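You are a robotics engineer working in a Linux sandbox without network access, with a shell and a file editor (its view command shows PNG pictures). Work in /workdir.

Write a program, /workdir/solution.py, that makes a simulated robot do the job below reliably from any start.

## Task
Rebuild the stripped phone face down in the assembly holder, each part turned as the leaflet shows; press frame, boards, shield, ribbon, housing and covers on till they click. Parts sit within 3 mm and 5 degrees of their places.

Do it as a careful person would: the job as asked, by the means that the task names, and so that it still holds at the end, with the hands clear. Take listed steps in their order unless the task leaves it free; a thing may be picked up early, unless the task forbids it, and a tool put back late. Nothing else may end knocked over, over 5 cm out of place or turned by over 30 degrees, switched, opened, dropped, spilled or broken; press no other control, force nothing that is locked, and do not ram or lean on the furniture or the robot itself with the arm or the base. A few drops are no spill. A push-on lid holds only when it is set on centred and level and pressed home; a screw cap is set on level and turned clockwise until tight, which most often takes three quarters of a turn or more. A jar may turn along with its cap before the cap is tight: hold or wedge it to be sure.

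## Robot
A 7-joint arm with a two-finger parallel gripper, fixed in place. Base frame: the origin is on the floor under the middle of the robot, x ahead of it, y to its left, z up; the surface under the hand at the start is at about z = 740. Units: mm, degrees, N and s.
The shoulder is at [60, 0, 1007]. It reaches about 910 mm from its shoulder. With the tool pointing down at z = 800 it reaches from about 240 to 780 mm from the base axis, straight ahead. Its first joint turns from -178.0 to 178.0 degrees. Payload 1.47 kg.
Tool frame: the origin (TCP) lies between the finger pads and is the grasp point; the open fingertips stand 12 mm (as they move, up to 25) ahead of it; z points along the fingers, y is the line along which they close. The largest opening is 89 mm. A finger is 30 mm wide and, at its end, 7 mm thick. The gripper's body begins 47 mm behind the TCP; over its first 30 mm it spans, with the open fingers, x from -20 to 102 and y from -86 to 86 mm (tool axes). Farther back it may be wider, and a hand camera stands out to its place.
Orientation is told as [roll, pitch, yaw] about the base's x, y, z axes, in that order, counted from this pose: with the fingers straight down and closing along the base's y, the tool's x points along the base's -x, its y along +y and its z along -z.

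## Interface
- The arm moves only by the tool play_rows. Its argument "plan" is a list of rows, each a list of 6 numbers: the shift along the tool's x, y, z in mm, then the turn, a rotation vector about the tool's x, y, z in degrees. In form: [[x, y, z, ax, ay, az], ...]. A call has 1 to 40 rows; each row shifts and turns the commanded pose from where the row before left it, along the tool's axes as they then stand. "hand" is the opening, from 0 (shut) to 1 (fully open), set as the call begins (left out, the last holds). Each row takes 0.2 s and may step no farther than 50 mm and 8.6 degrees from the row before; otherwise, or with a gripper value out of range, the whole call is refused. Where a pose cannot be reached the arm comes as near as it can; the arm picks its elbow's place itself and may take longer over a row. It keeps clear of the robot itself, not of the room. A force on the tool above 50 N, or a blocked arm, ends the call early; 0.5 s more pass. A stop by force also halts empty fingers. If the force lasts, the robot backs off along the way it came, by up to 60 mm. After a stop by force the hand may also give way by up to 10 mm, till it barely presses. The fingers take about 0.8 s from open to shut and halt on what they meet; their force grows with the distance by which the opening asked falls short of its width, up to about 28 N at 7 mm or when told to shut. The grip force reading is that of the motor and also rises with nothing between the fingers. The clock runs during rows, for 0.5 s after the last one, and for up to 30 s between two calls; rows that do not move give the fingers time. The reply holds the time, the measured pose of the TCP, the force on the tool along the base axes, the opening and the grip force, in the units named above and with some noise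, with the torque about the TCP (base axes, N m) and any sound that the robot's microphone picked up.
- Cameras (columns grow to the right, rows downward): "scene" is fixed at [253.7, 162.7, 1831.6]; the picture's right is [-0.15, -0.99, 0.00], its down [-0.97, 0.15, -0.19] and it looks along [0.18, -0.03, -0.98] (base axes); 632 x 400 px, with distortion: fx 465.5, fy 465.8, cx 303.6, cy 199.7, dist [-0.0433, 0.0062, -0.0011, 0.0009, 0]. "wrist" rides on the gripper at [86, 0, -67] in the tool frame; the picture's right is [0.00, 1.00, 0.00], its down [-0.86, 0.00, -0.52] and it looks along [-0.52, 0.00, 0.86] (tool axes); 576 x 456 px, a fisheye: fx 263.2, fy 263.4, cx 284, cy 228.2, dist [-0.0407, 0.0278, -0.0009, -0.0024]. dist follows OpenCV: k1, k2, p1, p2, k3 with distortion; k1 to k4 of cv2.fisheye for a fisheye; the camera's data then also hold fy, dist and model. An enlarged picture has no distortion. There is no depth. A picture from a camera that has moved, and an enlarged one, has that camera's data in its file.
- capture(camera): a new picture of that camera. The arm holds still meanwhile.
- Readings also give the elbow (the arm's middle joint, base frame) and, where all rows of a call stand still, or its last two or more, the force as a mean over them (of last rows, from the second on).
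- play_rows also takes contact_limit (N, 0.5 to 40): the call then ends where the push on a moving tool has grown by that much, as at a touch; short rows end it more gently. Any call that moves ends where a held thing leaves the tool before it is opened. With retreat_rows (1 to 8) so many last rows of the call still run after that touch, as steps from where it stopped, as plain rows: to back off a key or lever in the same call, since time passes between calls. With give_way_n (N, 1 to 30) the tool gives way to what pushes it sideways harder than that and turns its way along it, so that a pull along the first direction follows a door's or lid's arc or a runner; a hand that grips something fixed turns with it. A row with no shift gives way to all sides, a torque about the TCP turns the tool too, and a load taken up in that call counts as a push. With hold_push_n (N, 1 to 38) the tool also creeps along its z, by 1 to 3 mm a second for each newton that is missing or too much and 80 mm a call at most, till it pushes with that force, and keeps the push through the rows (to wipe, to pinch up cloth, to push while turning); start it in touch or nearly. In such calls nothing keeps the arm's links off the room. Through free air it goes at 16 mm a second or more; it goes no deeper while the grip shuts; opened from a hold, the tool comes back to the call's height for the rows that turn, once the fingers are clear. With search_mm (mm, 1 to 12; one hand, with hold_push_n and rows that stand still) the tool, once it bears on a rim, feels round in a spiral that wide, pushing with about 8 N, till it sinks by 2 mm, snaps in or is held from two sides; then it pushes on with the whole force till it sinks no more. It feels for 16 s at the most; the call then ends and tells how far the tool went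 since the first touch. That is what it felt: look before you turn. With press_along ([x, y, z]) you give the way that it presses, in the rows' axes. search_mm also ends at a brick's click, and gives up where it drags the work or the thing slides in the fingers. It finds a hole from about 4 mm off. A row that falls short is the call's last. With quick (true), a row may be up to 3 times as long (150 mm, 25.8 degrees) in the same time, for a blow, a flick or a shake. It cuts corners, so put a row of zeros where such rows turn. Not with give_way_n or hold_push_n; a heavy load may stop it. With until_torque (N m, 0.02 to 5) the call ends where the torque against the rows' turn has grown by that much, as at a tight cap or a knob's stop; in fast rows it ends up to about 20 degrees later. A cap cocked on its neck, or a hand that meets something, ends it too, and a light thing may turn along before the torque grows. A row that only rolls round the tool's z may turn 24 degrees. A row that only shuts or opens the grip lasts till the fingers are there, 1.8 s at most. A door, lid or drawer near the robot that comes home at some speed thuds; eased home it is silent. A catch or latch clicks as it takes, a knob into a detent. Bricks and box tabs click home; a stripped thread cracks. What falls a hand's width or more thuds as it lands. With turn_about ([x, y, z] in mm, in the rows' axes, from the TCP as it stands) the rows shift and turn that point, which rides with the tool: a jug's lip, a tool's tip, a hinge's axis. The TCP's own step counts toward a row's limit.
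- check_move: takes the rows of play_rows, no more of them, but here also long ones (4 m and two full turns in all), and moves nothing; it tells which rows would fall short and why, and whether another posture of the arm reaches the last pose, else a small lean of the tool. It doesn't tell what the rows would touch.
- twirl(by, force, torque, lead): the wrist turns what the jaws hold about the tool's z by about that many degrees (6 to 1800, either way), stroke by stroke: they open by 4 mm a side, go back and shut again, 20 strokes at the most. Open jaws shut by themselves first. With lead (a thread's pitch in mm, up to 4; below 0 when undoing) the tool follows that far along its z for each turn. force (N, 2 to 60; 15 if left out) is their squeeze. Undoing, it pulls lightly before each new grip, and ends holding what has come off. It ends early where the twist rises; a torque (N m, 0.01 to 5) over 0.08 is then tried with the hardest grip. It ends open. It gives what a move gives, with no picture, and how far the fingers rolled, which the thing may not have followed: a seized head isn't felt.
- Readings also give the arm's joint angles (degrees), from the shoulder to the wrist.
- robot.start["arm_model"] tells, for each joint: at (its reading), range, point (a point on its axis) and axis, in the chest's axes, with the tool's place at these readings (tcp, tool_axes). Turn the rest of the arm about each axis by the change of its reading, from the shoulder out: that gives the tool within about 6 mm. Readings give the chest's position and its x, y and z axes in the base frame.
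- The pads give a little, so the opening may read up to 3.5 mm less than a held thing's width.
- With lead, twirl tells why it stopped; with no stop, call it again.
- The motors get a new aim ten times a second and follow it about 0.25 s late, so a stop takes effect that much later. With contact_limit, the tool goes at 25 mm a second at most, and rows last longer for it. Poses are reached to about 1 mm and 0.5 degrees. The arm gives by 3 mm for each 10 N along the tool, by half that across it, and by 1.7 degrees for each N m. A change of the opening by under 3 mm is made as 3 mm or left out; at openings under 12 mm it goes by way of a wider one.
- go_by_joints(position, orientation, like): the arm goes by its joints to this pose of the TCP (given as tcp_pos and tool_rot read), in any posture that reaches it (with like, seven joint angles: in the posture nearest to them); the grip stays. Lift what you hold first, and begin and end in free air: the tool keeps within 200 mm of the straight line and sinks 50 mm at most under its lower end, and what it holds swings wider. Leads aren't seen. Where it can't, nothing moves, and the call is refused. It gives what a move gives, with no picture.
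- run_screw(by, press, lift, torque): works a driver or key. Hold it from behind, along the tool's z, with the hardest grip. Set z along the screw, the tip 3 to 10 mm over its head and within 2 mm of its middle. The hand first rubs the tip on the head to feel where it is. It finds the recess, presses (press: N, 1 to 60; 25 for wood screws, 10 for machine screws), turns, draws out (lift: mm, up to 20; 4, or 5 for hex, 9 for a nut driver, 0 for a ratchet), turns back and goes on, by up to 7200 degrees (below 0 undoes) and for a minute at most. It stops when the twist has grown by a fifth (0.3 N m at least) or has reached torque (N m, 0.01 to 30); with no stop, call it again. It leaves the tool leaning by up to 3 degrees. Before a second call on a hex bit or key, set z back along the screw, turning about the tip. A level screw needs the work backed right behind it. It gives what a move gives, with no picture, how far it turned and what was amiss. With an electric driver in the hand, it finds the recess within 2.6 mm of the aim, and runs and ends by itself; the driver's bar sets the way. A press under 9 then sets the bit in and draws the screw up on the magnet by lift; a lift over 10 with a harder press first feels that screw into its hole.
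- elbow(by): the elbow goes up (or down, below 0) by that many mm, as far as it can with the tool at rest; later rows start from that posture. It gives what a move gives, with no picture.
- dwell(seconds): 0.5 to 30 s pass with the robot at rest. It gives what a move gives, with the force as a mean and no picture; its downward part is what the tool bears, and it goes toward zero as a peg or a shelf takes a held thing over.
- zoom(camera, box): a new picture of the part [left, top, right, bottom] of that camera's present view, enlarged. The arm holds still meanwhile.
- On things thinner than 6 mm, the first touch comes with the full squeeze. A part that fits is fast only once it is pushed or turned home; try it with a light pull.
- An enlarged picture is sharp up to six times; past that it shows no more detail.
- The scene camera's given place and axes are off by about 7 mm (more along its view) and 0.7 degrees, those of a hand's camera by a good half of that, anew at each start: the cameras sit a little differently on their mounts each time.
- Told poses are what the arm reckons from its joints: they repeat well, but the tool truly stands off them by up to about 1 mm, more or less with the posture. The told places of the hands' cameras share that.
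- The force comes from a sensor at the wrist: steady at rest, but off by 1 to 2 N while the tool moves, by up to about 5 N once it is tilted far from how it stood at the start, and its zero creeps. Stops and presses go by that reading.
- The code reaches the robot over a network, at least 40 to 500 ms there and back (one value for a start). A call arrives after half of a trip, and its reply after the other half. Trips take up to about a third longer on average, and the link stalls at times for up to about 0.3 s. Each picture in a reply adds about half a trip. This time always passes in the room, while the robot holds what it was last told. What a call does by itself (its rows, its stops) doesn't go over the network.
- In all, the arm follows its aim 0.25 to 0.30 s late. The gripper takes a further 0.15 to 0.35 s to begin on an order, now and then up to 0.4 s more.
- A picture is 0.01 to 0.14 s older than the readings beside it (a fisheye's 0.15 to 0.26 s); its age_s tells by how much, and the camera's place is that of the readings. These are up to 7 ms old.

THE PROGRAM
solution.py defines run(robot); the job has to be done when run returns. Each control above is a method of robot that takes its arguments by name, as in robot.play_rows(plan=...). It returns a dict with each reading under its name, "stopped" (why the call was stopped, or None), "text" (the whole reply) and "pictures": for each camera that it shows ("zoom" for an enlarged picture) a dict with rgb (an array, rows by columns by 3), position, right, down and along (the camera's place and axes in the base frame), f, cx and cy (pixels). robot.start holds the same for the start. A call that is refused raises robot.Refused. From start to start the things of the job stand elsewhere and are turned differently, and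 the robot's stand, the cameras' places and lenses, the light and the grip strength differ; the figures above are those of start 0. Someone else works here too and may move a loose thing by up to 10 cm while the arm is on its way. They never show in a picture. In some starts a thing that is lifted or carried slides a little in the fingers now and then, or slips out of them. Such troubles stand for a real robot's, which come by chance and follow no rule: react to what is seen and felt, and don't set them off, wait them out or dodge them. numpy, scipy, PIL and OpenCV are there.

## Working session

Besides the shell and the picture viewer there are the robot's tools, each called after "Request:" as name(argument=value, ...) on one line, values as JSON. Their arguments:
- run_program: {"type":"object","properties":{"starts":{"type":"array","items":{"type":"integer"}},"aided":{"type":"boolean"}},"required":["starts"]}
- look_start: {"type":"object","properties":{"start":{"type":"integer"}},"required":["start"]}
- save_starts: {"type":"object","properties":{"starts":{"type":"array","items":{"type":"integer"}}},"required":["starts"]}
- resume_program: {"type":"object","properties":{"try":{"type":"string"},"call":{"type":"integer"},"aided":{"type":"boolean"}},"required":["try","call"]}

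Start 0 reads:
t: 0.0
tcp_pos: [479.4, -45.9, 993.9]
tool_rot: [0.0, -0.1, 0.0]
ft_force: [0.0, 0.0, 0.0]
wrist_torque: [0.0, 0.0, 0.0]
opening: 88.9
finger_force: 0.0
joint angles: [88.2, -56.3, -67.2, 119.1, -50.1, 90.6, -145.5]
elbow: [101.0, -234.0, 1186.1]
chest position: [-0.1, -0.1, 1006.9]
chest axes: [[1.0, 0.0004, 0.0], [-0.0004, 1.0, 0.0], [0.0, 0.0, 1.0]]
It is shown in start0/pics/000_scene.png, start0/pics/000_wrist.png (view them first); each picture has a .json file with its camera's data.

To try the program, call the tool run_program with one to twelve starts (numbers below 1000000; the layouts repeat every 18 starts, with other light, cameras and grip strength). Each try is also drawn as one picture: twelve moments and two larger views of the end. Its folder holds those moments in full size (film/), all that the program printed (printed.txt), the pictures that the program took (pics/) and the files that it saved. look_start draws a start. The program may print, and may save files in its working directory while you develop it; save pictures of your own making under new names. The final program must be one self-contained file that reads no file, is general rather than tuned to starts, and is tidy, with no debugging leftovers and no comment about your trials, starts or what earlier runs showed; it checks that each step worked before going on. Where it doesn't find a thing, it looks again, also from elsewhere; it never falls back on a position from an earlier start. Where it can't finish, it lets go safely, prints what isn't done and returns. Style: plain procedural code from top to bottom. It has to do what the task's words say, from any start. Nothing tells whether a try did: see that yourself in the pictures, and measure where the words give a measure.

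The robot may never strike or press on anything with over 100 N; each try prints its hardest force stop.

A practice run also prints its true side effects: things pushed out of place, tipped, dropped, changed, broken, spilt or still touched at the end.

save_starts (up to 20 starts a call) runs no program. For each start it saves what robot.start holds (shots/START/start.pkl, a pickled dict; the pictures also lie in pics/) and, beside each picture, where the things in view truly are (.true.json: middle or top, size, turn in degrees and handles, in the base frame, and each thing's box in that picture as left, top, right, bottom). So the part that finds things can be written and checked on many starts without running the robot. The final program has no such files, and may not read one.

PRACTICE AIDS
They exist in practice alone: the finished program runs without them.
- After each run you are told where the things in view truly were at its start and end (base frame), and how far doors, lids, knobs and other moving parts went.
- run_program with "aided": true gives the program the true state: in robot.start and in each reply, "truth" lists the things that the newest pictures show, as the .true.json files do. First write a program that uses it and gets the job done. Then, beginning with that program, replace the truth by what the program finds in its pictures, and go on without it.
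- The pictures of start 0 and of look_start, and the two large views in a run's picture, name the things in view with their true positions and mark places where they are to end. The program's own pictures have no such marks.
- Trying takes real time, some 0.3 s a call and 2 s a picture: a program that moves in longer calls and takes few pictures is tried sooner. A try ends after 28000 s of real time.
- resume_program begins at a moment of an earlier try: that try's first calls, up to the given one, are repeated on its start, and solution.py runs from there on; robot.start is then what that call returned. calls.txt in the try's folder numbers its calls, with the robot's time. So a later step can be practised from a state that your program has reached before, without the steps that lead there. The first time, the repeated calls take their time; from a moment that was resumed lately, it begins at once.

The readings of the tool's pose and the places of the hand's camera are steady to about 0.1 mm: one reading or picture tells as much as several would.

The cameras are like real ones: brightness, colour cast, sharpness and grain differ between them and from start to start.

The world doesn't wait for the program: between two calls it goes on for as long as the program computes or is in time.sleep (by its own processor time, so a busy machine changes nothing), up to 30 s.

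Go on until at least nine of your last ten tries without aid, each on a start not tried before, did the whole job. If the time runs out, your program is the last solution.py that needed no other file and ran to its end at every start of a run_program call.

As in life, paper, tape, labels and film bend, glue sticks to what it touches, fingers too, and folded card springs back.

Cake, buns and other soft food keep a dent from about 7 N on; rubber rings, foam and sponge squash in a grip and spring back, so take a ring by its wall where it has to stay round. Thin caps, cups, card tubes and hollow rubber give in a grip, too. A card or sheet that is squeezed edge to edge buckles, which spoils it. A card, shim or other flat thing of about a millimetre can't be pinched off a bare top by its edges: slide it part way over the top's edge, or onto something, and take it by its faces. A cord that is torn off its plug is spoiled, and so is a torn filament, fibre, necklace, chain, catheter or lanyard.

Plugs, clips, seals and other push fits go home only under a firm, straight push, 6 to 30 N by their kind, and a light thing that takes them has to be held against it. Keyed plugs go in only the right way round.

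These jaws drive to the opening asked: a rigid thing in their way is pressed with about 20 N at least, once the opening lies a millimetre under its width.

```bash
cd /workdir && ls -laR . | head -50 && cat start0/pics/*.json && nproc && free -g && python3 -c "import cv2, numpy, scipy; print(cv2.__version__, numpy.__version__, scipy.__version__)"
```

```text
.:
total 16
drwxr-xr-x  4 agent agent 4096 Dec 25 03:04 .
drwxr-xr-x 22 root  root  4096 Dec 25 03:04 ..
drwxr-xr-x  2 agent agent 4096 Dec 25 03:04 pics
drwxr-xr-x  3 agent agent 4096 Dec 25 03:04 start0

./pics:
total 8
drwxr-xr-x 2 agent agent 4096 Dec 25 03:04 .
drwxr-xr-x 4 agent agent 4096 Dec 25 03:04 ..

./start0:
total 12
drwxr-xr-x 3 agent agent 4096 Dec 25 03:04 .
drwxr-xr-x 4 agent agent 4096 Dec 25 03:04 ..
drwxr-xr-x 2 agent agent 4096 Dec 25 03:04 pics

./start0/pics:
total 832
drwxr-xr-x 2 agent agent   4096 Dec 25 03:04 .
drwxr-xr-x 3 agent agent   4096 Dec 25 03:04 ..
-rw-r--r-- 1 agent agent    276 Jan  1  1970 000_scene.json
-rw-r--r-- 1 agent agent 420447 Jan  1  1970 000_scene.png
-rw-r--r-- 1 agent agent    270 Jan  1  1970 000_wrist.json
-rw-r--r-- 1 agent agent 413638 Jan  1  1970 000_wrist.png
{"position": [253.7, 162.7, 1831.6], "right": [-0.1508, -0.9886, 0.0], "down": [-0.9712, 0.1482, -0.1868], "along": [0.1847, -0.0282, -0.9824], "f": 465.5, "cx": 303.6, "cy": 199.7, "fy": 465.8, "dist": [-0.0433, 0.0062, -0.0011, 0.0009, 0], "model": "radial", "age_s": 0.094}{"position": [392.7, -45.2, 1060.4], "right": [-0.0007, 1.0, 0.002], "down": [0.8549, -0.0004, 0.5189], "along": [0.5189, 0.002, -0.8549], "f": 263.2, "cx": 284.0, "cy": 228.2, "fy": 263.4, "dist": [-0.0407, 0.0278, -0.0009, -0.0024], "model": "fisheye", "age_s": 0.189}2
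               total        used        free      shared  buff/cache   available
Mem:               3           0           3           0           0           3
Swap:              0           0           0
4.12.0 2.3.5 1.16.1
```

View /workdir/start0/pics/000_scene.png

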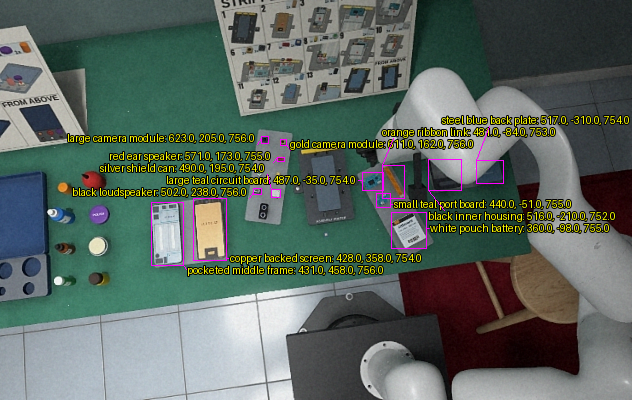

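View /workdir/start0/pics/000_wrist.png

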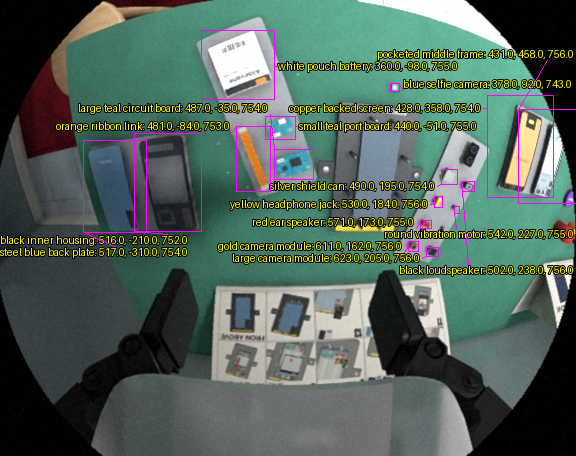

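Request:
save_starts(starts=[0,1,2,3,4,5,6,7,8,9,10,11,12,13,14,15,16,17])

```text
shots/0: start.pkl, pics/000_scene.true.json, pics/000_wrist.true.json
shots/1: start.pkl, pics/000_scene.true.json, pics/000_wrist.true.json
shots/2: start.pkl, pics/000_scene.true.json, pics/000_wrist.true.json
shots/3: start.pkl, pics/000_scene.true.json, pics/000_wrist.true.json
shots/4: start.pkl, pics/000_scene.true.json, pics/000_wrist.true.json
shots/5: start.pkl, pics/000_scene.true.json, pics/000_wrist.true.json
shots/6: start.pkl, pics/000_scene.true.json, pics/000_wrist.true.json
shots/7: start.pkl, pics/000_scene.true.json, pics/000_wrist.true.json
shots/8: start.pkl, pics/000_scene.true.json, pics/000_wrist.true.json
shots/9: start.pkl, pics/000_scene.true.json, pics/000_wrist.true.json
shots/10: start.pkl, pics/000_scene.true.json, pics/000_wrist.true.json
shots/11: start.pkl, pics/000_scene.true.json, pics/000_wrist.true.json
shots/12: start.pkl, pics/000_scene.true.json, pics/000_wrist.true.json
shots/13: start.pkl, pics/000_scene.true.json, pics/000_wrist.true.json
shots/14: start.pkl, pics/000_scene.true.json, pics/000_wrist.true.json
shots/15: start.pkl, pics/000_scene.true.json, pics/000_wrist.true.json
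shots/16: start.pkl, pics/000_scene.true.json, pics/000_wrist.true.json
shots/17: start.pkl, pics/000_scene.true.json, pics/000_wrist.true.json
```

```bash
cd /workdir && ls -R shots/0 && cat shots/0/pics/000_scene.true.json && echo && cat shots/0/pics/000_wrist.true.json && python3 -c "
import pickle
d=pickle.load(open('shots/0/start.pkl','rb'))
for k,v in d.items():
    if k=='pictures':
        for c,p in v.items(): print(c,{a:(b if a!='rgb' else b.shape) for a,b in p.items()})
    else: print(k,v)
"
```

```text
shots/0:
pics
start.pkl

shots/0/pics:
000_scene.json
000_scene.png
000_scene.true.json
000_wrist.json
000_wrist.png
000_wrist.true.json
{"time_s": 0.0, "things": [{"name": "copper backed screen", "centre": [428.0, 358.0, 754.0], "size": [66.0, 142.0, 2.0], "yaw": -92.0, "tilt": 0, "foot_top_z": [753.0, 755.0], "box": [193, 198, 226, 260]}, {"name": "large camera module", "centre": [623.0, 205.0, 756.0], "size": [14.0, 14.0, 6.0], "yaw": -105.0, "tilt": 0, "foot_top_z": [753.0, 759.0], "box": [261, 136, 268, 143]}, {"name": "gold camera module", "centre": [611.0, 162.0, 756.0], "size": [11.0, 11.0, 6.0], "yaw": -105.0, "tilt": 0, "foot_top_z": [753.0, 759.0], "box": [280, 139, 286, 145]}, {"name": "blue selfie camera", "centre": [378.0, 92.0, 743.0], "size": [8.0, 8.0, 5.0], "yaw": 2.0, "tilt": 0, "foot_top_z": [740.0, 745.0]}, {"name": "red ear speaker", "centre": [571.0, 173.0, 755.0], "size": [16.0, 8.0, 5.0], "yaw": -105.0, "tilt": 0, "foot_top_z": [753.0, 758.0], "box": [277, 157, 284, 161]}, {"name": "round vibration motor", "centre": [542.0, 227.0, 755.0], "size": [9.0, 9.0, 5.0], "yaw": -105.0, "tilt": 0, "foot_top_z": [753.0, 758.0]}, {"name": "black loudspeaker", "centre": [502.0, 238.0, 756.0], "size": [17.0, 11.0, 5.0], "yaw": -105.0, "tilt": 0,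 "foot_top_z": [753.0, 758.0], "box": [253, 188, 261, 194]}, {"name": "yellow headphone jack", "centre": [530.0, 184.0, 756.0], "size": [7.0, 14.0, 5.0], "yaw": -105.0, "tilt": 0, "foot_top_z": [753.0, 758.0]}, {"name": "white pouch battery", "centre": [360.0, -98.0, 755.0], "size": [56.0, 66.0, 5.0], "yaw": -71.0, "tilt": 0, "foot_top_z": [753.0, 758.0], "box": [391, 212, 426, 248]}, {"name": "pocketed middle frame", "centre": [431.0, 458.0, 756.0], "size": [66.0, 142.0, 6.0], "yaw": -92.0, "tilt": 0, "foot_top_z": [753.0, 759.0], "box": [151, 202, 183, 265]}, {"name": "large teal circuit board", "centre": [487.0, -35.0, 754.0], "size": [42.0, 27.0, 2.0], "yaw": -71.0, "tilt": 0, "foot_top_z": [753.0, 755.0], "box": [362, 172, 383, 190]}, {"name": "small teal port board", "centre": [440.0, -51.0, 755.0], "size": [30.0, 21.0, 4.0], "yaw": -71.0, "tilt": 0, "foot_top_z": [753.0, 757.0], "box": [376, 193, 390, 207]}, {"name": "silver shield can", "centre": [490.0, 195.0, 754.0], "size": [19.0, 16.0, 3.0], "yaw": -105.0, "tilt": 0, "foot_top_z": [753.0, 756.0], "box": [271, 189, 280, 197]}, {"name": "orange ribbon link", "centre": [481.0, -84.0, 753.0], "size": [10.0, 87.0, 2.0], "yaw": -71.0, "tilt": 0, "foot_top_z": [752.0, 754.0], "box": [382, 165, 404, 198]}, {"name": "black inner housing", "centre": [516.0, -210.0, 752.0], "size": [66.0, 142.0, 5.0], "yaw": -89.0, "tilt": 0, "foot_top_z": [749.0, 754.0], "box": [428, 159, 461, 190]}, {"name": "steel blue back plate", "centre": [517.0, -310.0, 754.0], "size": [66.0, 142.0, 1.0], "yaw": -89.0, "tilt": 0, "foot_top_z": [753.0, 754.0], "box": [476, 160, 503, 183]}]}
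{"time_s": 0.0, "things": [{"name": "copper backed screen", "centre": [428.0, 358.0, 754.0], "size": [66.0, 142.0, 2.0], "yaw": -92.0, "tilt": 0, "foot_top_z": [753.0, 755.0], "box": [487, 95, 553, 197]}, {"name": "large camera module", "centre": [623.0, 205.0, 756.0], "size": [14.0, 14.0, 6.0], "yaw": -105.0, "tilt": 0, "foot_top_z": [753.0, 759.0], "box": [426, 247, 438, 256]}, {"name": "gold camera module", "centre": [611.0, 162.0, 756.0], "size": [11.0, 11.0, 6.0], "yaw": -105.0, "tilt": 0, "foot_top_z": [753.0, 759.0], "box": [408, 241, 418, 251]}, {"name": "blue selfie camera", "centre": [378.0, 92.0, 743.0], "size": [8.0, 8.0, 5.0], "yaw": 2.0, "tilt": 0, "foot_top_z": [740.0, 745.0], "box": [390, 83, 399, 91]}, {"name": "red ear speaker", "centre": [571.0, 173.0, 755.0], "size": [16.0, 8.0, 5.0], "yaw": -105.0, "tilt": 0, "foot_top_z": [753.0, 758.0], "box": [420, 220, 431, 228]}, {"name": "round vibration motor", "centre": [542.0, 227.0, 755.0], "size": [9.0, 9.0, 5.0], "yaw": -105.0, "tilt": 0, "foot_top_z": [753.0, 758.0], "box": [454, 206, 459, 213]}, {"name": "black loudspeaker", "centre": [502.0, 238.0, 756.0], "size": [17.0, 11.0, 5.0], "yaw": -105.0, "tilt": 0, "foot_top_z": [753.0, 758.0], "box": [462, 181, 474, 191]}, {"name": "yellow headphone jack", "centre": [530.0, 184.0, 756.0], "size": [7.0, 14.0, 5.0], "yaw": -105.0, "tilt": 0, "foot_top_z": [753.0, 758.0], "box": [434, 196, 442, 207]}, {"name": "white pouch battery", "centre": [360.0, -98.0, 755.0], "size": [56.0, 66.0, 5.0], "yaw": -71.0, "tilt": 0, "foot_top_z": [753.0, 758.0], "box": [201, 30, 274, 99]}, {"name": "pocketed middle frame", "centre": [431.0, 458.0, 756.0], "size": [66.0, 142.0, 6.0], "yaw": -92.0, "tilt": 0, "foot_top_z": [753.0, 759.0], "box": [518, 109, 576, 203]}, {"name": "large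 teal circuit board", "centre": [487.0, -35.0, 754.0], "size": [42.0, 27.0, 2.0], "yaw": -71.0, "tilt": 0, "foot_top_z": [753.0, 755.0], "box": [274, 149, 313, 179]}, {"name": "small teal port board", "centre": [440.0, -51.0, 755.0], "size": [30.0, 21.0, 4.0], "yaw": -71.0, "tilt": 0, "foot_top_z": [753.0, 757.0], "box": [265, 116, 295, 139]}, {"name": "silver shield can", "centre": [490.0, 195.0, 754.0], "size": [19.0, 16.0, 3.0], "yaw": -105.0, "tilt": 0, "foot_top_z": [753.0, 756.0], "box": [441, 169, 457, 184]}, {"name": "orange ribbon link", "centre": [481.0, -84.0, 753.0], "size": [10.0, 87.0, 2.0], "yaw": -71.0, "tilt": 0, "foot_top_z": [752.0, 754.0], "box": [236, 126, 270, 191]}, {"name": "black inner housing", "centre": [516.0, -210.0, 752.0], "size": [66.0, 142.0, 5.0], "yaw": -89.0, "tilt": 0, "foot_top_z": [749.0, 754.0], "box": [134, 133, 201, 231]}, {"name": "steel blue back plate", "centre": [517.0, -310.0, 754.0], "size": [66.0, 142.0, 1.0], "yaw": -89.0, "tilt": 0, "foot_top_z": [753.0, 754.0], "box": [83, 140, 146, 232]}]}stopped None
text t: 0.0
tcp_pos: [479.4, -45.9, 993.9]
tool_rot: [0.0, -0.1, 0.0]
ft_force: [0.0, 0.0, 0.0]
wrist_torque: [0.0, 0.0, 0.0]
opening: 88.9
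finger_force: 0.0
joint angles: [88.2, -56.3, -67.2, 119.1, -50.1, 90.6, -145.5]
elbow: [101.0, -234.0, 1186.1]
chest position: [-0.1, -0.1, 1006.9]
chest axes: [[1.0, 0.0004, 0.0], [-0.0004, 1.0, 0.0], [0.0, 0.0, 1.0]]
t 0.0
tcp_pos [479.4, -45.9, 993.9]
tool_rot [0.0, -0.1, 0.0]
ft_force [0.0, 0.0, 0.0]
wrist_torque [0.0, 0.0, 0.0]
opening 88.9
finger_force 0.0
joint angles [88.2, -56.3, -67.2, 119.1, -50.1, 90.6, -145.5]
elbow [101.0, -234.0, 1186.1]
chest position [-0.1, -0.1, 1006.9]
chest axes [[1.0, 0.0004, 0.0], [-0.0004, 1.0, 0.0], [0.0, 0.0, 1.0]]
scene {'position': array([ 253.7,  162.7, 1831.6]), 'right': array([-0.1508, -0.9886,  0.    ]), 'down': array([-0.9712,  0.1482, -0.1868]), 'along': array([ 0.1847, -0.0282, -0.9824]), 'f': 465.5, 'cx': 303.6, 'cy': 199.7, 'fy': 465.8, 'dist': array([-0.0433,  0.0062, -0.0011,  0.0009,  0.    ]), 'model': 'radial', 'age_s': 0.094, 'rgb': (400, 632, 3)}
wrist {'position': array([ 392.7,  -45.2, 1060.4]), 'right': array([-7.e-04,  1.e+00,  2.e-03]), 'down': array([ 8.549e-01, -4.000e-04,  5.189e-01]), 'along': array([ 0.5189,  0.002 , -0.8549]), 'f': 263.2, 'cx': 284.0, 'cy': 228.2, 'fy': 263.4, 'dist': array([-0.0407,  0.0278, -0.0009, -0.0024]), 'model': 'fisheye', 'age_s': 0.189, 'rgb': (456, 576, 3)}
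arm_model {'at': [88.21, -56.34, -67.16, 119.08, -50.14, 90.64, -145.46], 'range': [[-175.0, 175.0], [-116.0, 118.0], [-175.0, 175.0], [-3.0, 181.0], [-175.0, 175.0], [-95.0, 178.0], [-175.0, 175.0]], 'point': [[60.0, 0.0, 0.0], [60.0, 0.0, 0.0], [52.4, -243.8, 162.4], [101.1, -234.0, 179.4], [416.3, -89.1, 233.5], [416.3, -89.1, 233.5], [479.1, -45.9, 136.6]], 'axis': [[0.0, 0.0, 1.0], [-0.9995, 0.0312, 0.0], [-0.026, -0.8319, 0.5543], [-0.372, 0.5227, 0.7671], [0.8235, 0.5671, 0.0129], [-0.5672, 0.8236, -0.0007], [0.0018, 0.0004, -1.0]], 'slides': [False, False, False, False, False, False, False], 'tcp': [479.4, -45.9, -13.2], 'tool_axes': [[-1.0, -0.0003, -0.0018], [-0.0003, 1.0, 0.0003], [0.0018, 0.0004, -1.0]]}
```

```bash
cd /workdir && mkdir -p work && python3 -c "
import pickle, numpy as np, cv2
for g in range(3):
    ims=[pickle.load(open(f'shots/{i}/start.pkl','rb'))['pictures']['scene']['rgb'] for i in range(g*6,g*6+6)]
    print([i.shape for i in ims])
    H=max(i.shape[0] for i in ims);W=max(i.shape[1] for i in ims)
    out=np.zeros((H*3,W*2,3),np.uint8)
    for k,im in enumerate(ims):
        out[(k//2)*H:(k//2)*H+im.shape[0],(k%2)*W:(k%2)*W+im.shape[1]]=im
    cv2.imwrite(f'work/scenes{g}.png',out[...,::-1])
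"
python3 - <<'E'
import json,pickle
for i in range(18):
    d=pickle.load(open(f'/workdir/shots/{i}/start.pkl','rb'))
    t={}
    for c in ('scene','wrist'):
        for th in json.load(open(f'/workdir/shots/{i}/pics/000_{c}.true.json'))['things']: t[th['name']]=th
    print(i,d['tcp_pos'],d['tool_rot'],d['chest position'],len(t), d['pictures']['scene']['position'], d['pictures']['scene']['f'],d['pictures']['wrist']['f'])
    if i<4:
        for n,th in t.items(): print('    ',n,th['centre'],th['size'],th['yaw'],th['foot_top_z'])
E
```

```text
[(400, 632, 3), (400, 632, 3), (400, 632, 3), (400, 632, 3), (400, 632, 3), (400, 632, 3)]
[(400, 632, 3), (400, 632, 3), (400, 632, 3), (400, 632, 3), (400, 632, 3), (400, 632, 3)]
[(400, 632, 3), (400, 632, 3), (400, 632, 3), (400, 632, 3), (400, 632, 3), (400, 632, 3)]
0 [479.4, -45.9, 993.9] [0.0, -0.1, 0.0] [-0.1, -0.1, 1006.9] 16 [ 253.7  162.7 1831.6] 465.5 263.2
     copper backed screen [428.0, 358.0, 754.0] [66.0, 142.0, 2.0] -92.0 [753.0, 755.0]
     large camera module [623.0, 205.0, 756.0] [14.0, 14.0, 6.0] -105.0 [753.0, 759.0]
     gold camera module [611.0, 162.0, 756.0] [11.0, 11.0, 6.0] -105.0 [753.0, 759.0]
     blue selfie camera [378.0, 92.0, 743.0] [8.0, 8.0, 5.0] 2.0 [740.0, 745.0]
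     red ear speaker [571.0, 173.0, 755.0] [16.0, 8.0, 5.0] -105.0 [753.0, 758.0]
     round vibration motor [542.0, 227.0, 755.0] [9.0, 9.0, 5.0] -105.0 [753.0, 758.0]
     black loudspeaker [502.0, 238.0, 756.0] [17.0, 11.0, 5.0] -105.0 [753.0, 758.0]
     yellow headphone jack [530.0, 184.0, 756.0] [7.0, 14.0, 5.0] -105.0 [753.0, 758.0]
     white pouch battery [360.0, -98.0, 755.0] [56.0, 66.0, 5.0] -71.0 [753.0, 758.0]
     pocketed middle frame [431.0, 458.0, 756.0] [66.0, 142.0, 6.0] -92.0 [753.0, 759.0]
     large teal circuit board [487.0, -35.0, 754.0] [42.0, 27.0, 2.0] -71.0 [753.0, 755.0]
     small teal port board [440.0, -51.0, 755.0] [30.0, 21.0, 4.0] -71.0 [753.0, 757.0]
     silver shield can [490.0, 195.0, 754.0] [19.0, 16.0, 3.0] -105.0 [753.0, 756.0]
     orange ribbon link [481.0, -84.0, 753.0] [10.0, 87.0, 2.0] -71.0 [752.0, 754.0]
     black inner housing [516.0, -210.0, 752.0] [66.0, 142.0, 5.0] -89.0 [749.0, 754.0]
     steel blue back plate [517.0, -310.0, 754.0] [66.0, 142.0, 1.0] -89.0 [753.0, 754.0]
1 [460.3, -50.6, 987.4] [0.0, 0.0, 0.1] [0.1, 0.1, 1007.0] 16 [ 242.2  659.2 1553. ] 486.4 263.2
     copper backed screen [530.0, 261.0, 754.0] [66.0, 142.0, 2.0] -94.0 [753.0, 755.0]
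     large camera module [437.0, 166.0, 756.0] [14.0, 14.0, 6.0] -76.0 [753.0, 759.0]
     gold camera module [447.0, 124.0, 756.0] [11.0, 11.0, 6.0] -76.0 [753.0, 759.0]
     blue selfie camera [376.0, -27.0, 753.0] [8.0, 8.0, 5.0] -85.0 [750.0, 755.0]
     red ear speaker [406.0, 114.0, 755.0] [16.0, 8.0, 5.0] -76.0 [753.0, 758.0]
     round vibration motor [355.0, 147.0, 755.0] [9.0, 9.0, 5.0] -76.0 [753.0, 758.0]
     black loudspeaker [314.0, 137.0, 756.0] [17.0, 11.0, 5.0] -76.0 [753.0, 758.0]
     yellow headphone jack [365.0, 104.0, 756.0] [7.0, 14.0, 5.0] -76.0 [753.0, 758.0]
     white pouch battery [379.0, -163.0, 755.0] [56.0, 66.0, 5.0] -77.0 [753.0, 758.0]
     pocketed middle frame [537.0, 361.0, 756.0] [66.0, 142.0, 6.0] -94.0 [753.0, 759.0]
     large teal circuit board [513.0, -114.0, 754.0] [42.0, 27.0, 2.0] -77.0 [753.0, 755.0]
     small teal port board [464.0, -125.0, 755.0] [30.0, 21.0, 4.0] -77.0 [753.0, 757.0]
     silver shield can [325.0, 94.0, 754.0] [19.0, 16.0, 3.0] -76.0 [753.0, 756.0]
     orange ribbon link [501.0, -162.0, 753.0] [10.0, 87.0, 2.0] -77.0 [752.0, 754.0]
     black inner housing [467.0, -274.0, 752.0] [66.0, 142.0, 5.0] -96.0 [749.0, 754.0]
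     steel blue back plate [457.0, -373.0, 754.0] [66.0, 142.0, 1.0] -96.0 [753.0, 754.0]
2 [457.6, 69.6, 1042.0] [0.0, 0.0, -0.1] [-0.1, -0.1, 1006.8] 16 [ 176.5  321.2 1792.5] 486.9 263.2
     copper backed screen [439.0, 365.0, 754.0] [66.0, 142.0, 2.0] -109.0 [753.0, 755.0]
     large camera module [462.0, 228.0, 756.0] [14.0, 14.0, 6.0] -94.0 [753.0, 759.0]
     gold camera module [460.0, 184.0, 756.0] [11.0, 11.0, 6.0] -94.0 [753.0, 759.0]
     red ear speaker [418.0, 187.0, 755.0] [16.0, 8.0, 5.0] -94.0 [753.0, 758.0]
     round vibration motor [379.0, 234.0, 755.0] [9.0, 9.0, 5.0] -94.0 [753.0, 758.0]
     black loudspeaker [337.0, 237.0, 756.0] [17.0, 11.0, 5.0] -94.0 [753.0, 758.0]
     yellow headphone jack [376.0, 190.0, 756.0] [7.0, 14.0, 5.0] -94.0 [753.0, 758.0]
     white pouch battery [362.0, -93.0, 755.0] [56.0, 66.0, 5.0] -86.0 [753.0, 758.0]
     pocketed middle frame [470.0, 460.0, 756.0] [66.0, 142.0, 6.0] -109.0 [753.0, 759.0]
     large teal circuit board [502.0, -66.0, 754.0] [42.0, 27.0, 2.0] -86.0 [753.0, 755.0]
     small teal port board [452.0, -69.0, 755.0] [30.0, 21.0, 4.0] -86.0 [753.0, 757.0]
     silver shield can [334.0, 193.0, 754.0] [19.0, 16.0, 3.0] -94.0 [753.0, 756.0]
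     orange ribbon link [482.0, -112.0, 753.0] [10.0, 87.0, 2.0] -86.0 [752.0, 754.0]
     black inner housing [392.0, -209.0, 752.0] [66.0, 142.0, 5.0] -82.0 [749.0, 754.0]
     steel blue back plate [406.0, -308.0, 754.0] [66.0, 142.0, 1.0] -82.0 [753.0, 754.0]
     twin lens cover [289.0, 218.0, 755.0] [19.0, 37.0, 3.0] -94.0 [753.0, 756.0]
3 [443.7, 130.0, 1038.5] [0.0, 0.0, -0.1] [0.0, -0.0, 1007.1] 16 [-508.7  516.  1068.7] 526.0 263.2
     copper backed screen [218.0, 535.0, 754.0] [66.0, 142.0, 2.0] -36.0 [753.0, 755.0]
     large camera module [319.0, 507.0, 756.0] [14.0, 14.0, 6.0] -43.0 [753.0, 759.0]
     gold camera module [351.0, 477.0, 756.0] [11.0, 11.0, 6.0] -43.0 [753.0, 759.0]
     blue selfie camera [198.0, 563.0, 757.0] [8.0, 8.0, 5.0] -96.0 [755.0, 760.0]
     red ear speaker [322.0, 446.0, 755.0] [16.0, 8.0, 5.0] -43.0 [753.0, 758.0]
     round vibration motor [262.0, 446.0, 755.0] [9.0, 9.0, 5.0] -43.0 [753.0, 758.0]
     black loudspeaker [233.0, 415.0, 756.0] [17.0, 11.0, 5.0] -43.0 [753.0, 758.0]
     yellow headphone jack [294.0, 416.0, 756.0] [7.0, 14.0, 5.0] -43.0 [753.0, 758.0]
     white pouch battery [441.0, 218.0, 755.0] [56.0, 66.0, 5.0] -41.0 [753.0, 758.0]
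     pocketed middle frame [137.0, 594.0, 756.0] [66.0, 142.0, 6.0] -36.0 [753.0, 759.0]
     large teal circuit board [520.0, 336.0, 754.0] [42.0, 27.0, 2.0] -41.0 [753.0, 755.0]
     small teal port board [487.0, 299.0, 755.0] [30.0, 21.0, 4.0] -41.0 [753.0, 757.0]
     silver shield can [265.0, 385.0, 754.0] [19.0, 16.0, 3.0] -43.0 [753.0, 756.0]
     orange ribbon link [539.0, 291.0, 753.0] [10.0, 87.0, 2.0] -41.0 [752.0, 754.0]
     black inner housing [544.0, 154.0, 752.0] [66.0, 142.0, 5.0] -34.0 [749.0, 754.0]
     steel blue back plate [627.0, 98.0, 754.0] [66.0, 142.0, 1.0] -34.0 [753.0, 754.0]
4 [166.1, 455.2, 1069.4] [0.0, 0.0, 0.0] [-0.1, -0.1, 1006.7] 16 [ 264.3  -44.2 1778.4] 526.0 263.2
5 [416.9, 184.7, 1040.0] [0.0, 0.0, 0.0] [0.2, 0.2, 1007.0] 16 [-216.9  478.2 1548.2] 470.6 263.2
6 [213.7, 350.4, 1059.3] [0.0, 0.0, 0.0] [0.2, -0.1, 1006.9] 16 [ 407.9   69.8 1811.9] 441.8 263.2
7 [446.2, -203.3, 1089.2] [0.0, 0.0, 0.0] [0.2, -0.0, 1007.0] 16 [ 159.1  153.7 1778.8] 525.2 263.2
8 [404.2, -224.9, 1083.4] [0.0, 0.1, 0.2] [0.1, -0.1, 1007.1] 16 [ 124.3  283.3 1788. ] 526.0 263.2
9 [139.9, 359.1, 1088.4] [-0.1, 0.0, -0.1] [0.0, 0.1, 1007.0] 16 [-507.8  527.5 1409.9] 503.9 263.2
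10 [232.1, 469.1, 1087.6] [0.0, 0.0, 0.0] [0.1, 0.1, 1007.0] 16 [-127.   429.3 2138.1] 526.0 263.2
11 [231.7, 346.5, 1035.5] [0.0, -0.1, 0.1] [0.2, 0.1, 1006.9] 16 [ 209.5  186.4 1807. ] 526.0 263.2
12 [367.4, 135.9, 1091.6] [0.0, 0.0, 0.0] [0.1, -0.1, 1007.0] 16 [-237.1  438.3 1441.4] 471.4 263.2
13 [475.9, 241.4, 993.7] [-0.1, -0.1, 0.0] [0.1, 0.1, 1007.2] 16 [ -10.8  305.6 1750.7] 434.3 263.2
14 [444.4, 144.5, 1014.3] [0.0, -0.1, 0.0] [-0.0, -0.1, 1006.9] 16 [ 184.9 -567.4 1609.8] 380.7 263.2
15 [471.3, 250.7, 987.0] [0.0, -0.1, 0.0] [0.1, 0.0, 1007.0] 16 [-201.3  522.7 1491. ] 436.3 263.2
16 [466.1, -260.4, 1024.9] [0.0, 0.0, 0.0] [0.1, -0.1, 1007.0] 16 [ 152.   239.1 1747.6] 483.9 263.2
17 [438.8, -144.9, 1034.6] [0.1, -0.1, 0.1] [0.1, -0.1, 1006.8] 16 [  39.9  589.3 1561. ] 458.5 263.2
```

View /workdir/work/scenes0.png

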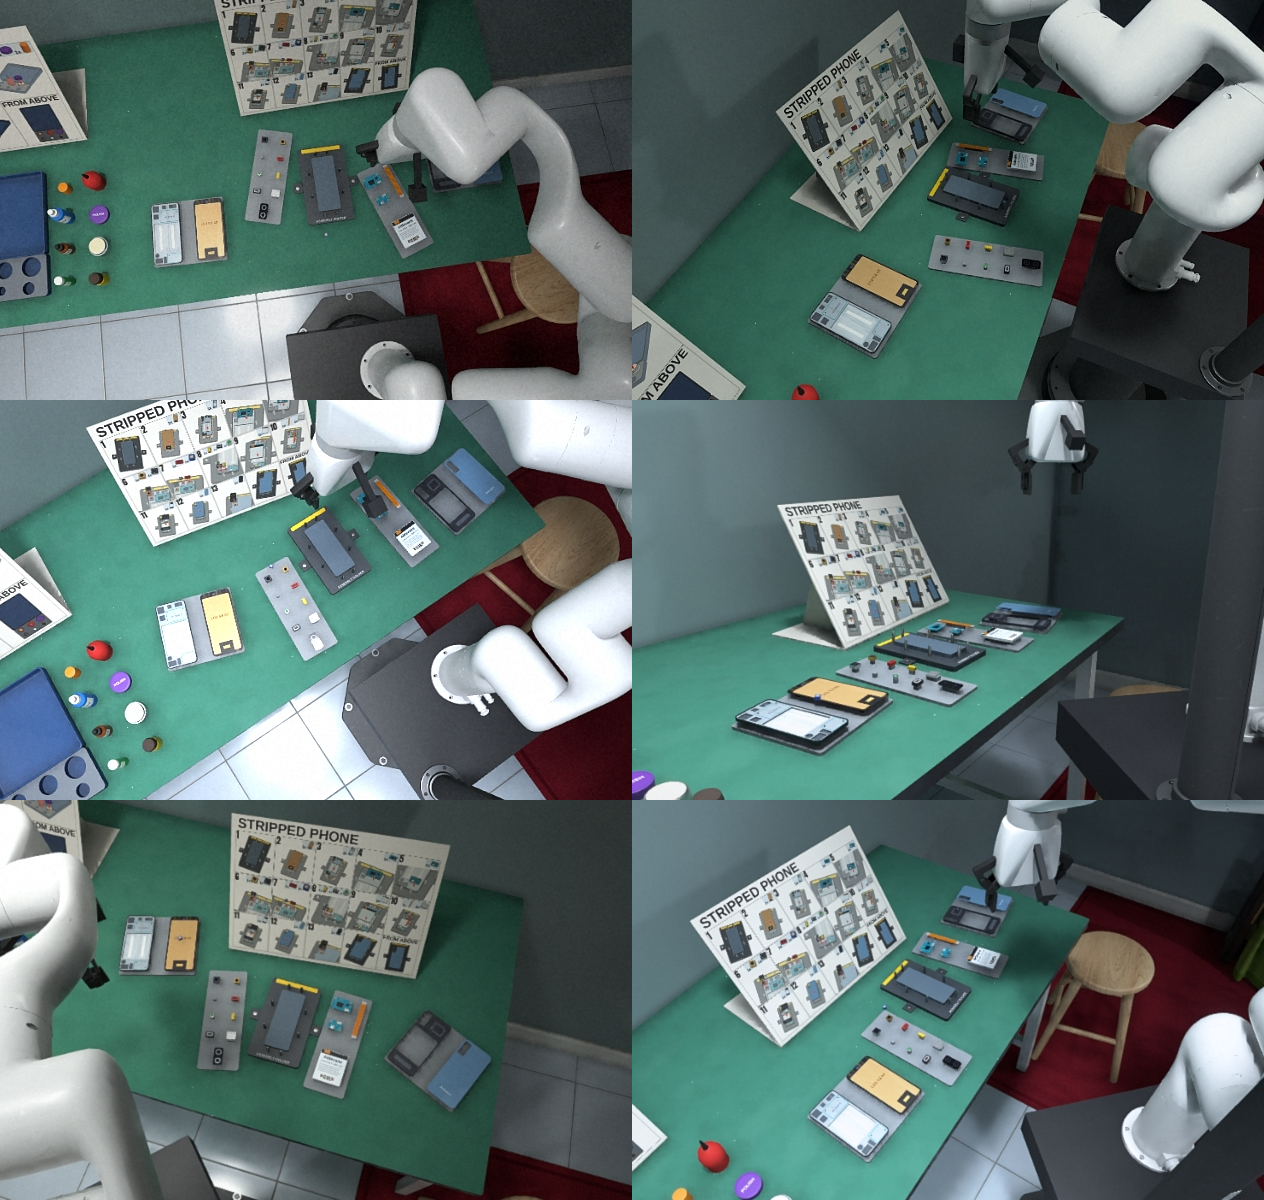

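View /workdir/work/scenes1.png

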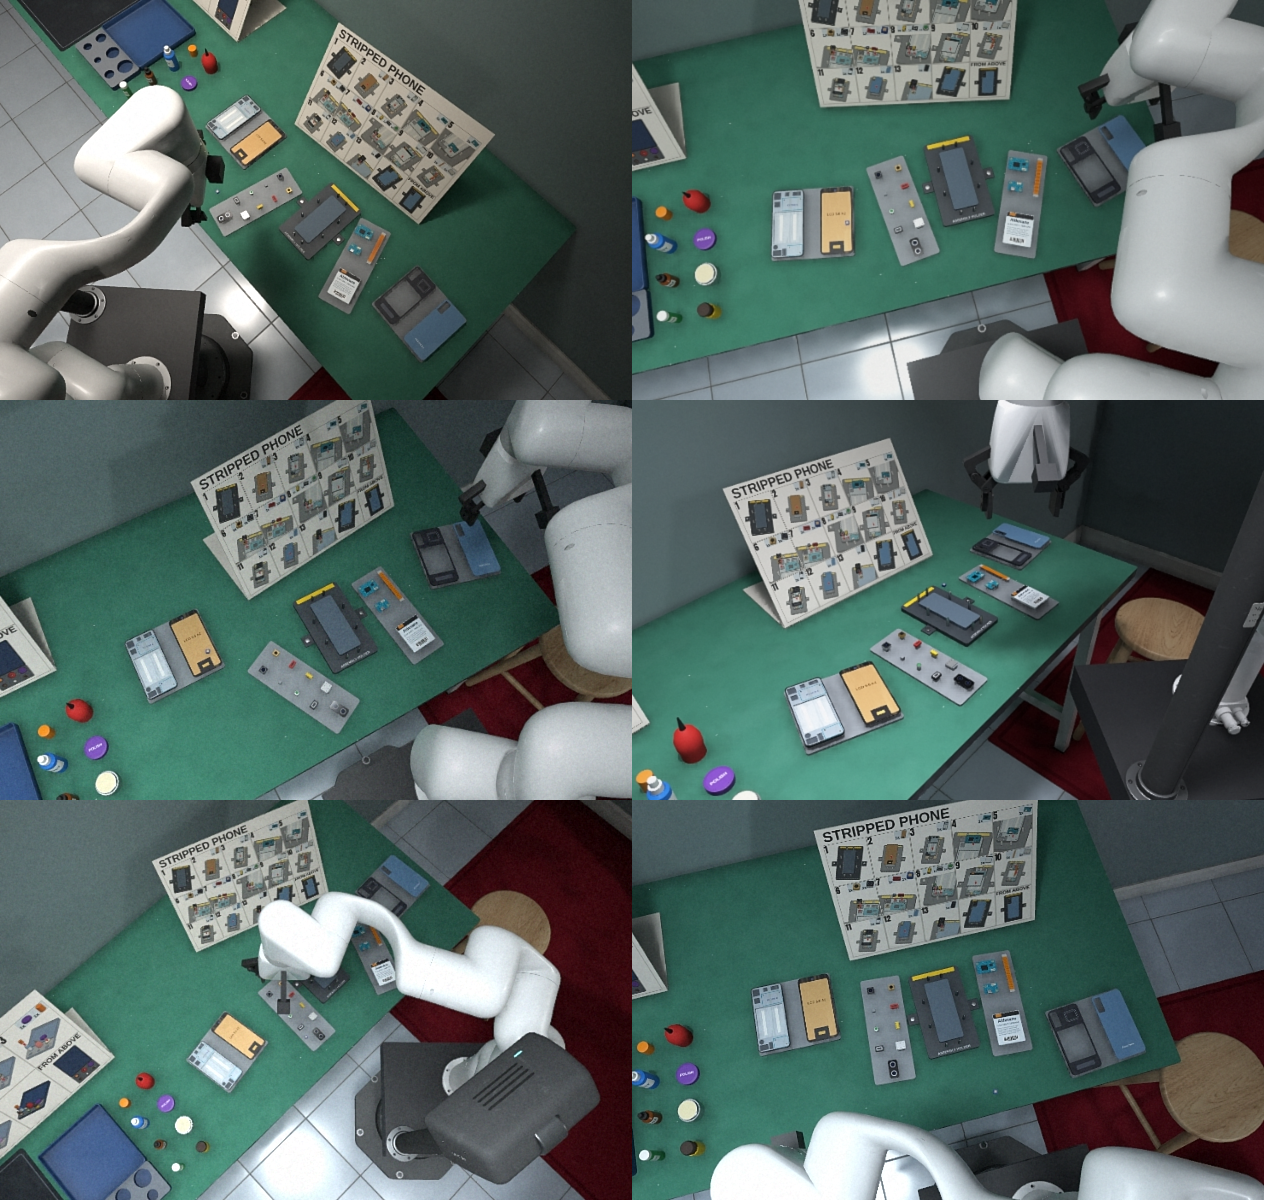

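View /workdir/work/scenes2.png

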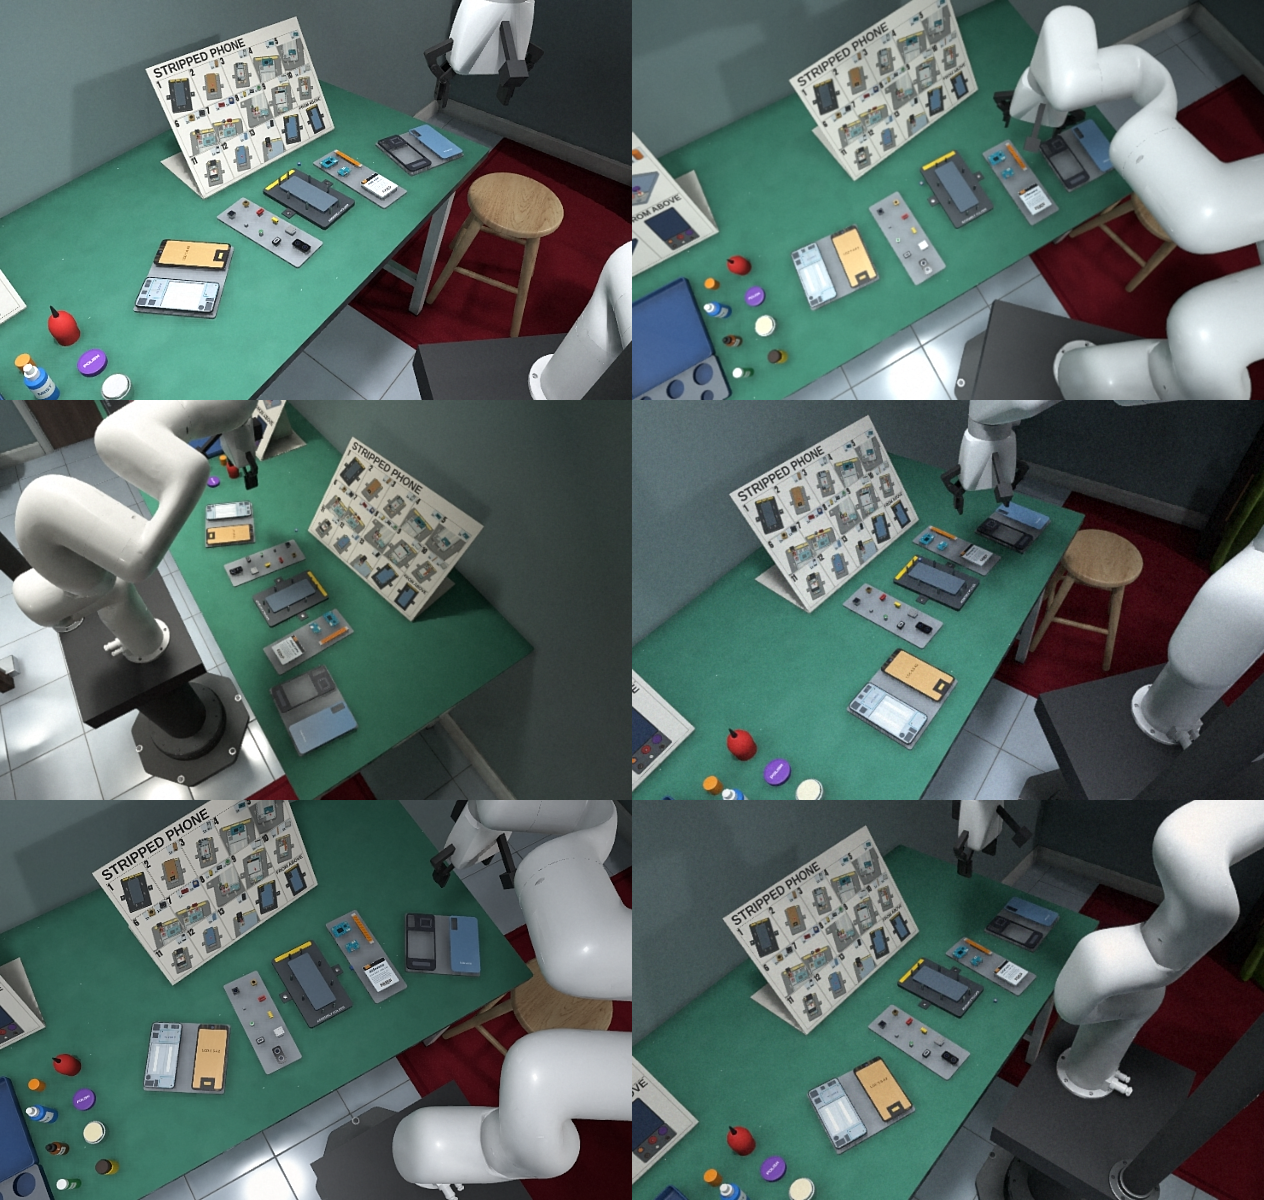

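```bash
cd /workdir && python3 - <<'E'
import json,pickle,numpy as np
for i in range(18):
    t={}
    for c in ('scene','wrist'):
        for th in json.load(open(f'/workdir/shots/{i}/pics/000_{c}.true.json'))['things']: t[th['name']]=th
    g=lambda n: (t[n]['centre'],t[n]['yaw'],t[n]['tilt']) if n in t else None
    print(i,'selfie',g('blue selfie camera'),'screen',g('copper backed screen'),'lcam',g('large camera module'),'batt',g('white pouch battery'),'plate',g('steel blue back plate'), len(t))
E
```

```text
0 selfie ([378.0, 92.0, 743.0], 2.0, 0) screen ([428.0, 358.0, 754.0], -92.0, 0) lcam ([623.0, 205.0, 756.0], -105.0, 0) batt ([360.0, -98.0, 755.0], -71.0, 0) plate ([517.0, -310.0, 754.0], -89.0, 0) 16
1 selfie ([376.0, -27.0, 753.0], -85.0, 0) screen ([530.0, 261.0, 754.0], -94.0, 0) lcam ([437.0, 166.0, 756.0], -76.0, 0) batt ([379.0, -163.0, 755.0], -77.0, 0) plate ([457.0, -373.0, 754.0], -96.0, 0) 16
2 selfie None screen ([439.0, 365.0, 754.0], -109.0, 0) lcam ([462.0, 228.0, 756.0], -94.0, 0) batt ([362.0, -93.0, 755.0], -86.0, 0) plate ([406.0, -308.0, 754.0], -82.0, 0) 16
3 selfie ([198.0, 563.0, 757.0], -96.0, 0) screen ([218.0, 535.0, 754.0], -36.0, 0) lcam ([319.0, 507.0, 756.0], -43.0, 0) batt ([441.0, 218.0, 755.0], -41.0, 0) plate ([627.0, 98.0, 754.0], -34.0, 0) 16
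4 selfie None screen ([323.0, 609.0, 754.0], -29.0, 0) lcam ([353.0, 487.0, 756.0], -31.0, 0) batt ([471.0, 199.0, 755.0], -47.0, 0) plate ([694.0, 64.0, 754.0], -70.0, 0) 16
5 selfie None screen ([275.0, 466.0, 754.0], -48.0, 0) lcam ([402.0, 461.0, 756.0], -46.0, 0) batt ([570.0, 178.0, 755.0], -36.0, 0) plate ([801.0, 108.0, 754.0], -36.0, 0) 16
6 selfie ([175.0, 469.0, 743.0], 46.0, 0) screen ([268.0, 609.0, 754.0], -46.0, 0) lcam ([334.0, 512.0, 756.0], -56.0, 0) batt ([501.0, 243.0, 755.0], -27.0, 0) plate ([711.0, 153.0, 754.0], -49.0, 0) 16
7 selfie ([459.0, 270.0, 757.0], 84.0, 0) screen ([470.0, 291.0, 754.0], -100.0, 0) lcam ([544.0, 186.0, 756.0], -83.0, 0) batt ([361.0, -65.0, 755.0], -114.0, 0) plate ([477.0, -347.0, 754.0], -74.0, 0) 16
8 selfie None screen ([553.0, 304.0, 754.0], -90.0, 0) lcam ([430.0, 205.0, 756.0], -63.0, 0) batt ([348.0, -114.0, 755.0], -85.0, 0) plate ([458.0, -357.0, 754.0], -105.0, 0) 16
9 selfie None screen ([115.0, 602.0, 754.0], -67.0, 0) lcam ([229.0, 572.0, 756.0], -44.0, 0) batt ([369.0, 258.0, 755.0], -48.0, 0) plate ([646.0, 218.0, 754.0], -41.0, 0) 16
10 selfie None screen ([171.0, 606.0, 754.0], -35.0, 0) lcam ([288.0, 526.0, 756.0], -46.0, 0) batt ([357.0, 211.0, 755.0], -67.0, 0) plate ([658.0, 143.0, 754.0], -41.0, 0) 16
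11 selfie None screen ([569.0, 329.0, 754.0], -92.0, 0) lcam ([576.0, 214.0, 756.0], -95.0, 0) batt ([426.0, -46.0, 755.0], -94.0, 0) plate ([377.0, -272.0, 754.0], -86.0, 0) 16
12 selfie None screen ([385.0, 610.0, 754.0], -10.0, 0) lcam ([491.0, 537.0, 756.0], -43.0, 0) batt ([563.0, 206.0, 755.0], -51.0, 0) plate ([730.0, 27.0, 754.0], -65.0, 0) 16
13 selfie ([395.0, 457.0, 743.0], 152.0, 0) screen ([173.0, 560.0, 754.0], -49.0, 0) lcam ([293.0, 531.0, 756.0], -43.0, 0) batt ([422.0, 176.0, 755.0], -45.0, 0) plate ([611.0, 47.0, 754.0], -47.0, 0) 16
14 selfie None screen ([397.0, 212.0, 754.0], -113.0, 0) lcam ([528.0, 86.0, 756.0], -94.0, 0) batt ([363.0, -213.0, 755.0], -88.0, 0) plate ([337.0, -416.0, 754.0], -95.0, 0) 16
15 selfie None screen ([260.0, 438.0, 754.0], -47.0, 0) lcam ([484.0, 530.0, 756.0], -48.0, 0) batt ([567.0, 215.0, 755.0], -50.0, 0) plate ([698.0, 35.0, 754.0], -50.0, 0) 16
16 selfie None screen ([451.0, 295.0, 754.0], -121.0, 0) lcam ([557.0, 182.0, 756.0], -92.0, 0) batt ([436.0, -117.0, 755.0], -90.0, 0) plate ([408.0, -328.0, 754.0], -123.0, 0) 16
17 selfie ([315.0, -62.0, 743.0], -157.0, 0) screen ([387.0, 275.0, 754.0], -113.0, 0) lcam ([485.0, 151.0, 756.0], -93.0, 0) batt ([324.0, -151.0, 755.0], -95.0, 0) plate ([391.0, -394.0, 754.0], -89.0, 0) 16
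```

```bash
cd /workdir && cat > work/base.py <<'E'
import pickle, time
import numpy as np, cv2
from scipy.spatial.transform import Rotation as Rot
R0 = np.diag([-1.0, 1.0, -1.0])
def rot_of(rpy): return Rot.from_euler('xyz', rpy, degrees=True).as_matrix() @ R0
def rpy_of(R): return Rot.from_matrix(R @ R0).as_euler('xyz', degrees=True)
S = {}
def rows_to(p0, Ra, p1, Rb, step=45.0, turn=8.0):
    rv = Rot.from_matrix(Ra.T @ Rb).as_rotvec()
    n = int(max(1, np.ceil(np.linalg.norm(p1-p0)/step), np.ceil(np.degrees(np.linalg.norm(rv))/turn)))
    rows = []
    R = Ra.copy()
    for i in range(n):
        rows.append(list(R.T @ (p1-p0)/n) + list(np.degrees(rv)/n))
        R = R @ Rot.from_rotvec(rv/n).as_matrix()
    return [[float(x) for x in r] for r in rows]
def goto(robot, p, rpy, step=45.0, **kw):
    p = np.array(p, float); R = rot_of(rpy)
    rows = rows_to(S['p'], S['R'], p, R, step)
    for i in range(0, len(rows), 40):
        r = robot.play_rows(plan=rows[i:i+40], **kw)
    S['p'], S['R'] = p, R
    print('goto', p, rpy, '->', r['tcp_pos'], r['tool_rot'], r['stopped'], r['joint angles'], list(r.get('pictures', {})))
    return r
def init(robot):
    S['p'] = np.array(robot.start['tcp_pos']); S['R'] = rot_of(robot.start['tool_rot'])
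E
cat work/base.py > solution.py; cat >> solution.py <<'E'
def run(robot):
    init(robot)
    print([m for m in dir(robot) if not m.startswith('_')])
    r = goto(robot, [620, 60, 960], [0, -45, 0])
    print(r['text'])
    r = robot.capture(camera='wrist')
    print(r['text'])
    W, H = 576, 456
    for (cx, cy) in [(288, 228), (200, 150), (288,150), (376,150), (200, 230), (376, 230)]:
        r = robot.zoom(camera='wrist', box=[cx-60, cy-48, cx+60, cy+48])
    print(r['text'])
    print({k: (v if k != 'rgb' else v.shape) for k, v in r['pictures']['zoom'].items()})
    r = robot.zoom(camera='scene', box=[205, 0, 425, 120])
    print({k: (v if k != 'rgb' else v.shape) for k, v in r['pictures']['zoom'].items()})
E
```

```text
(no output)
```

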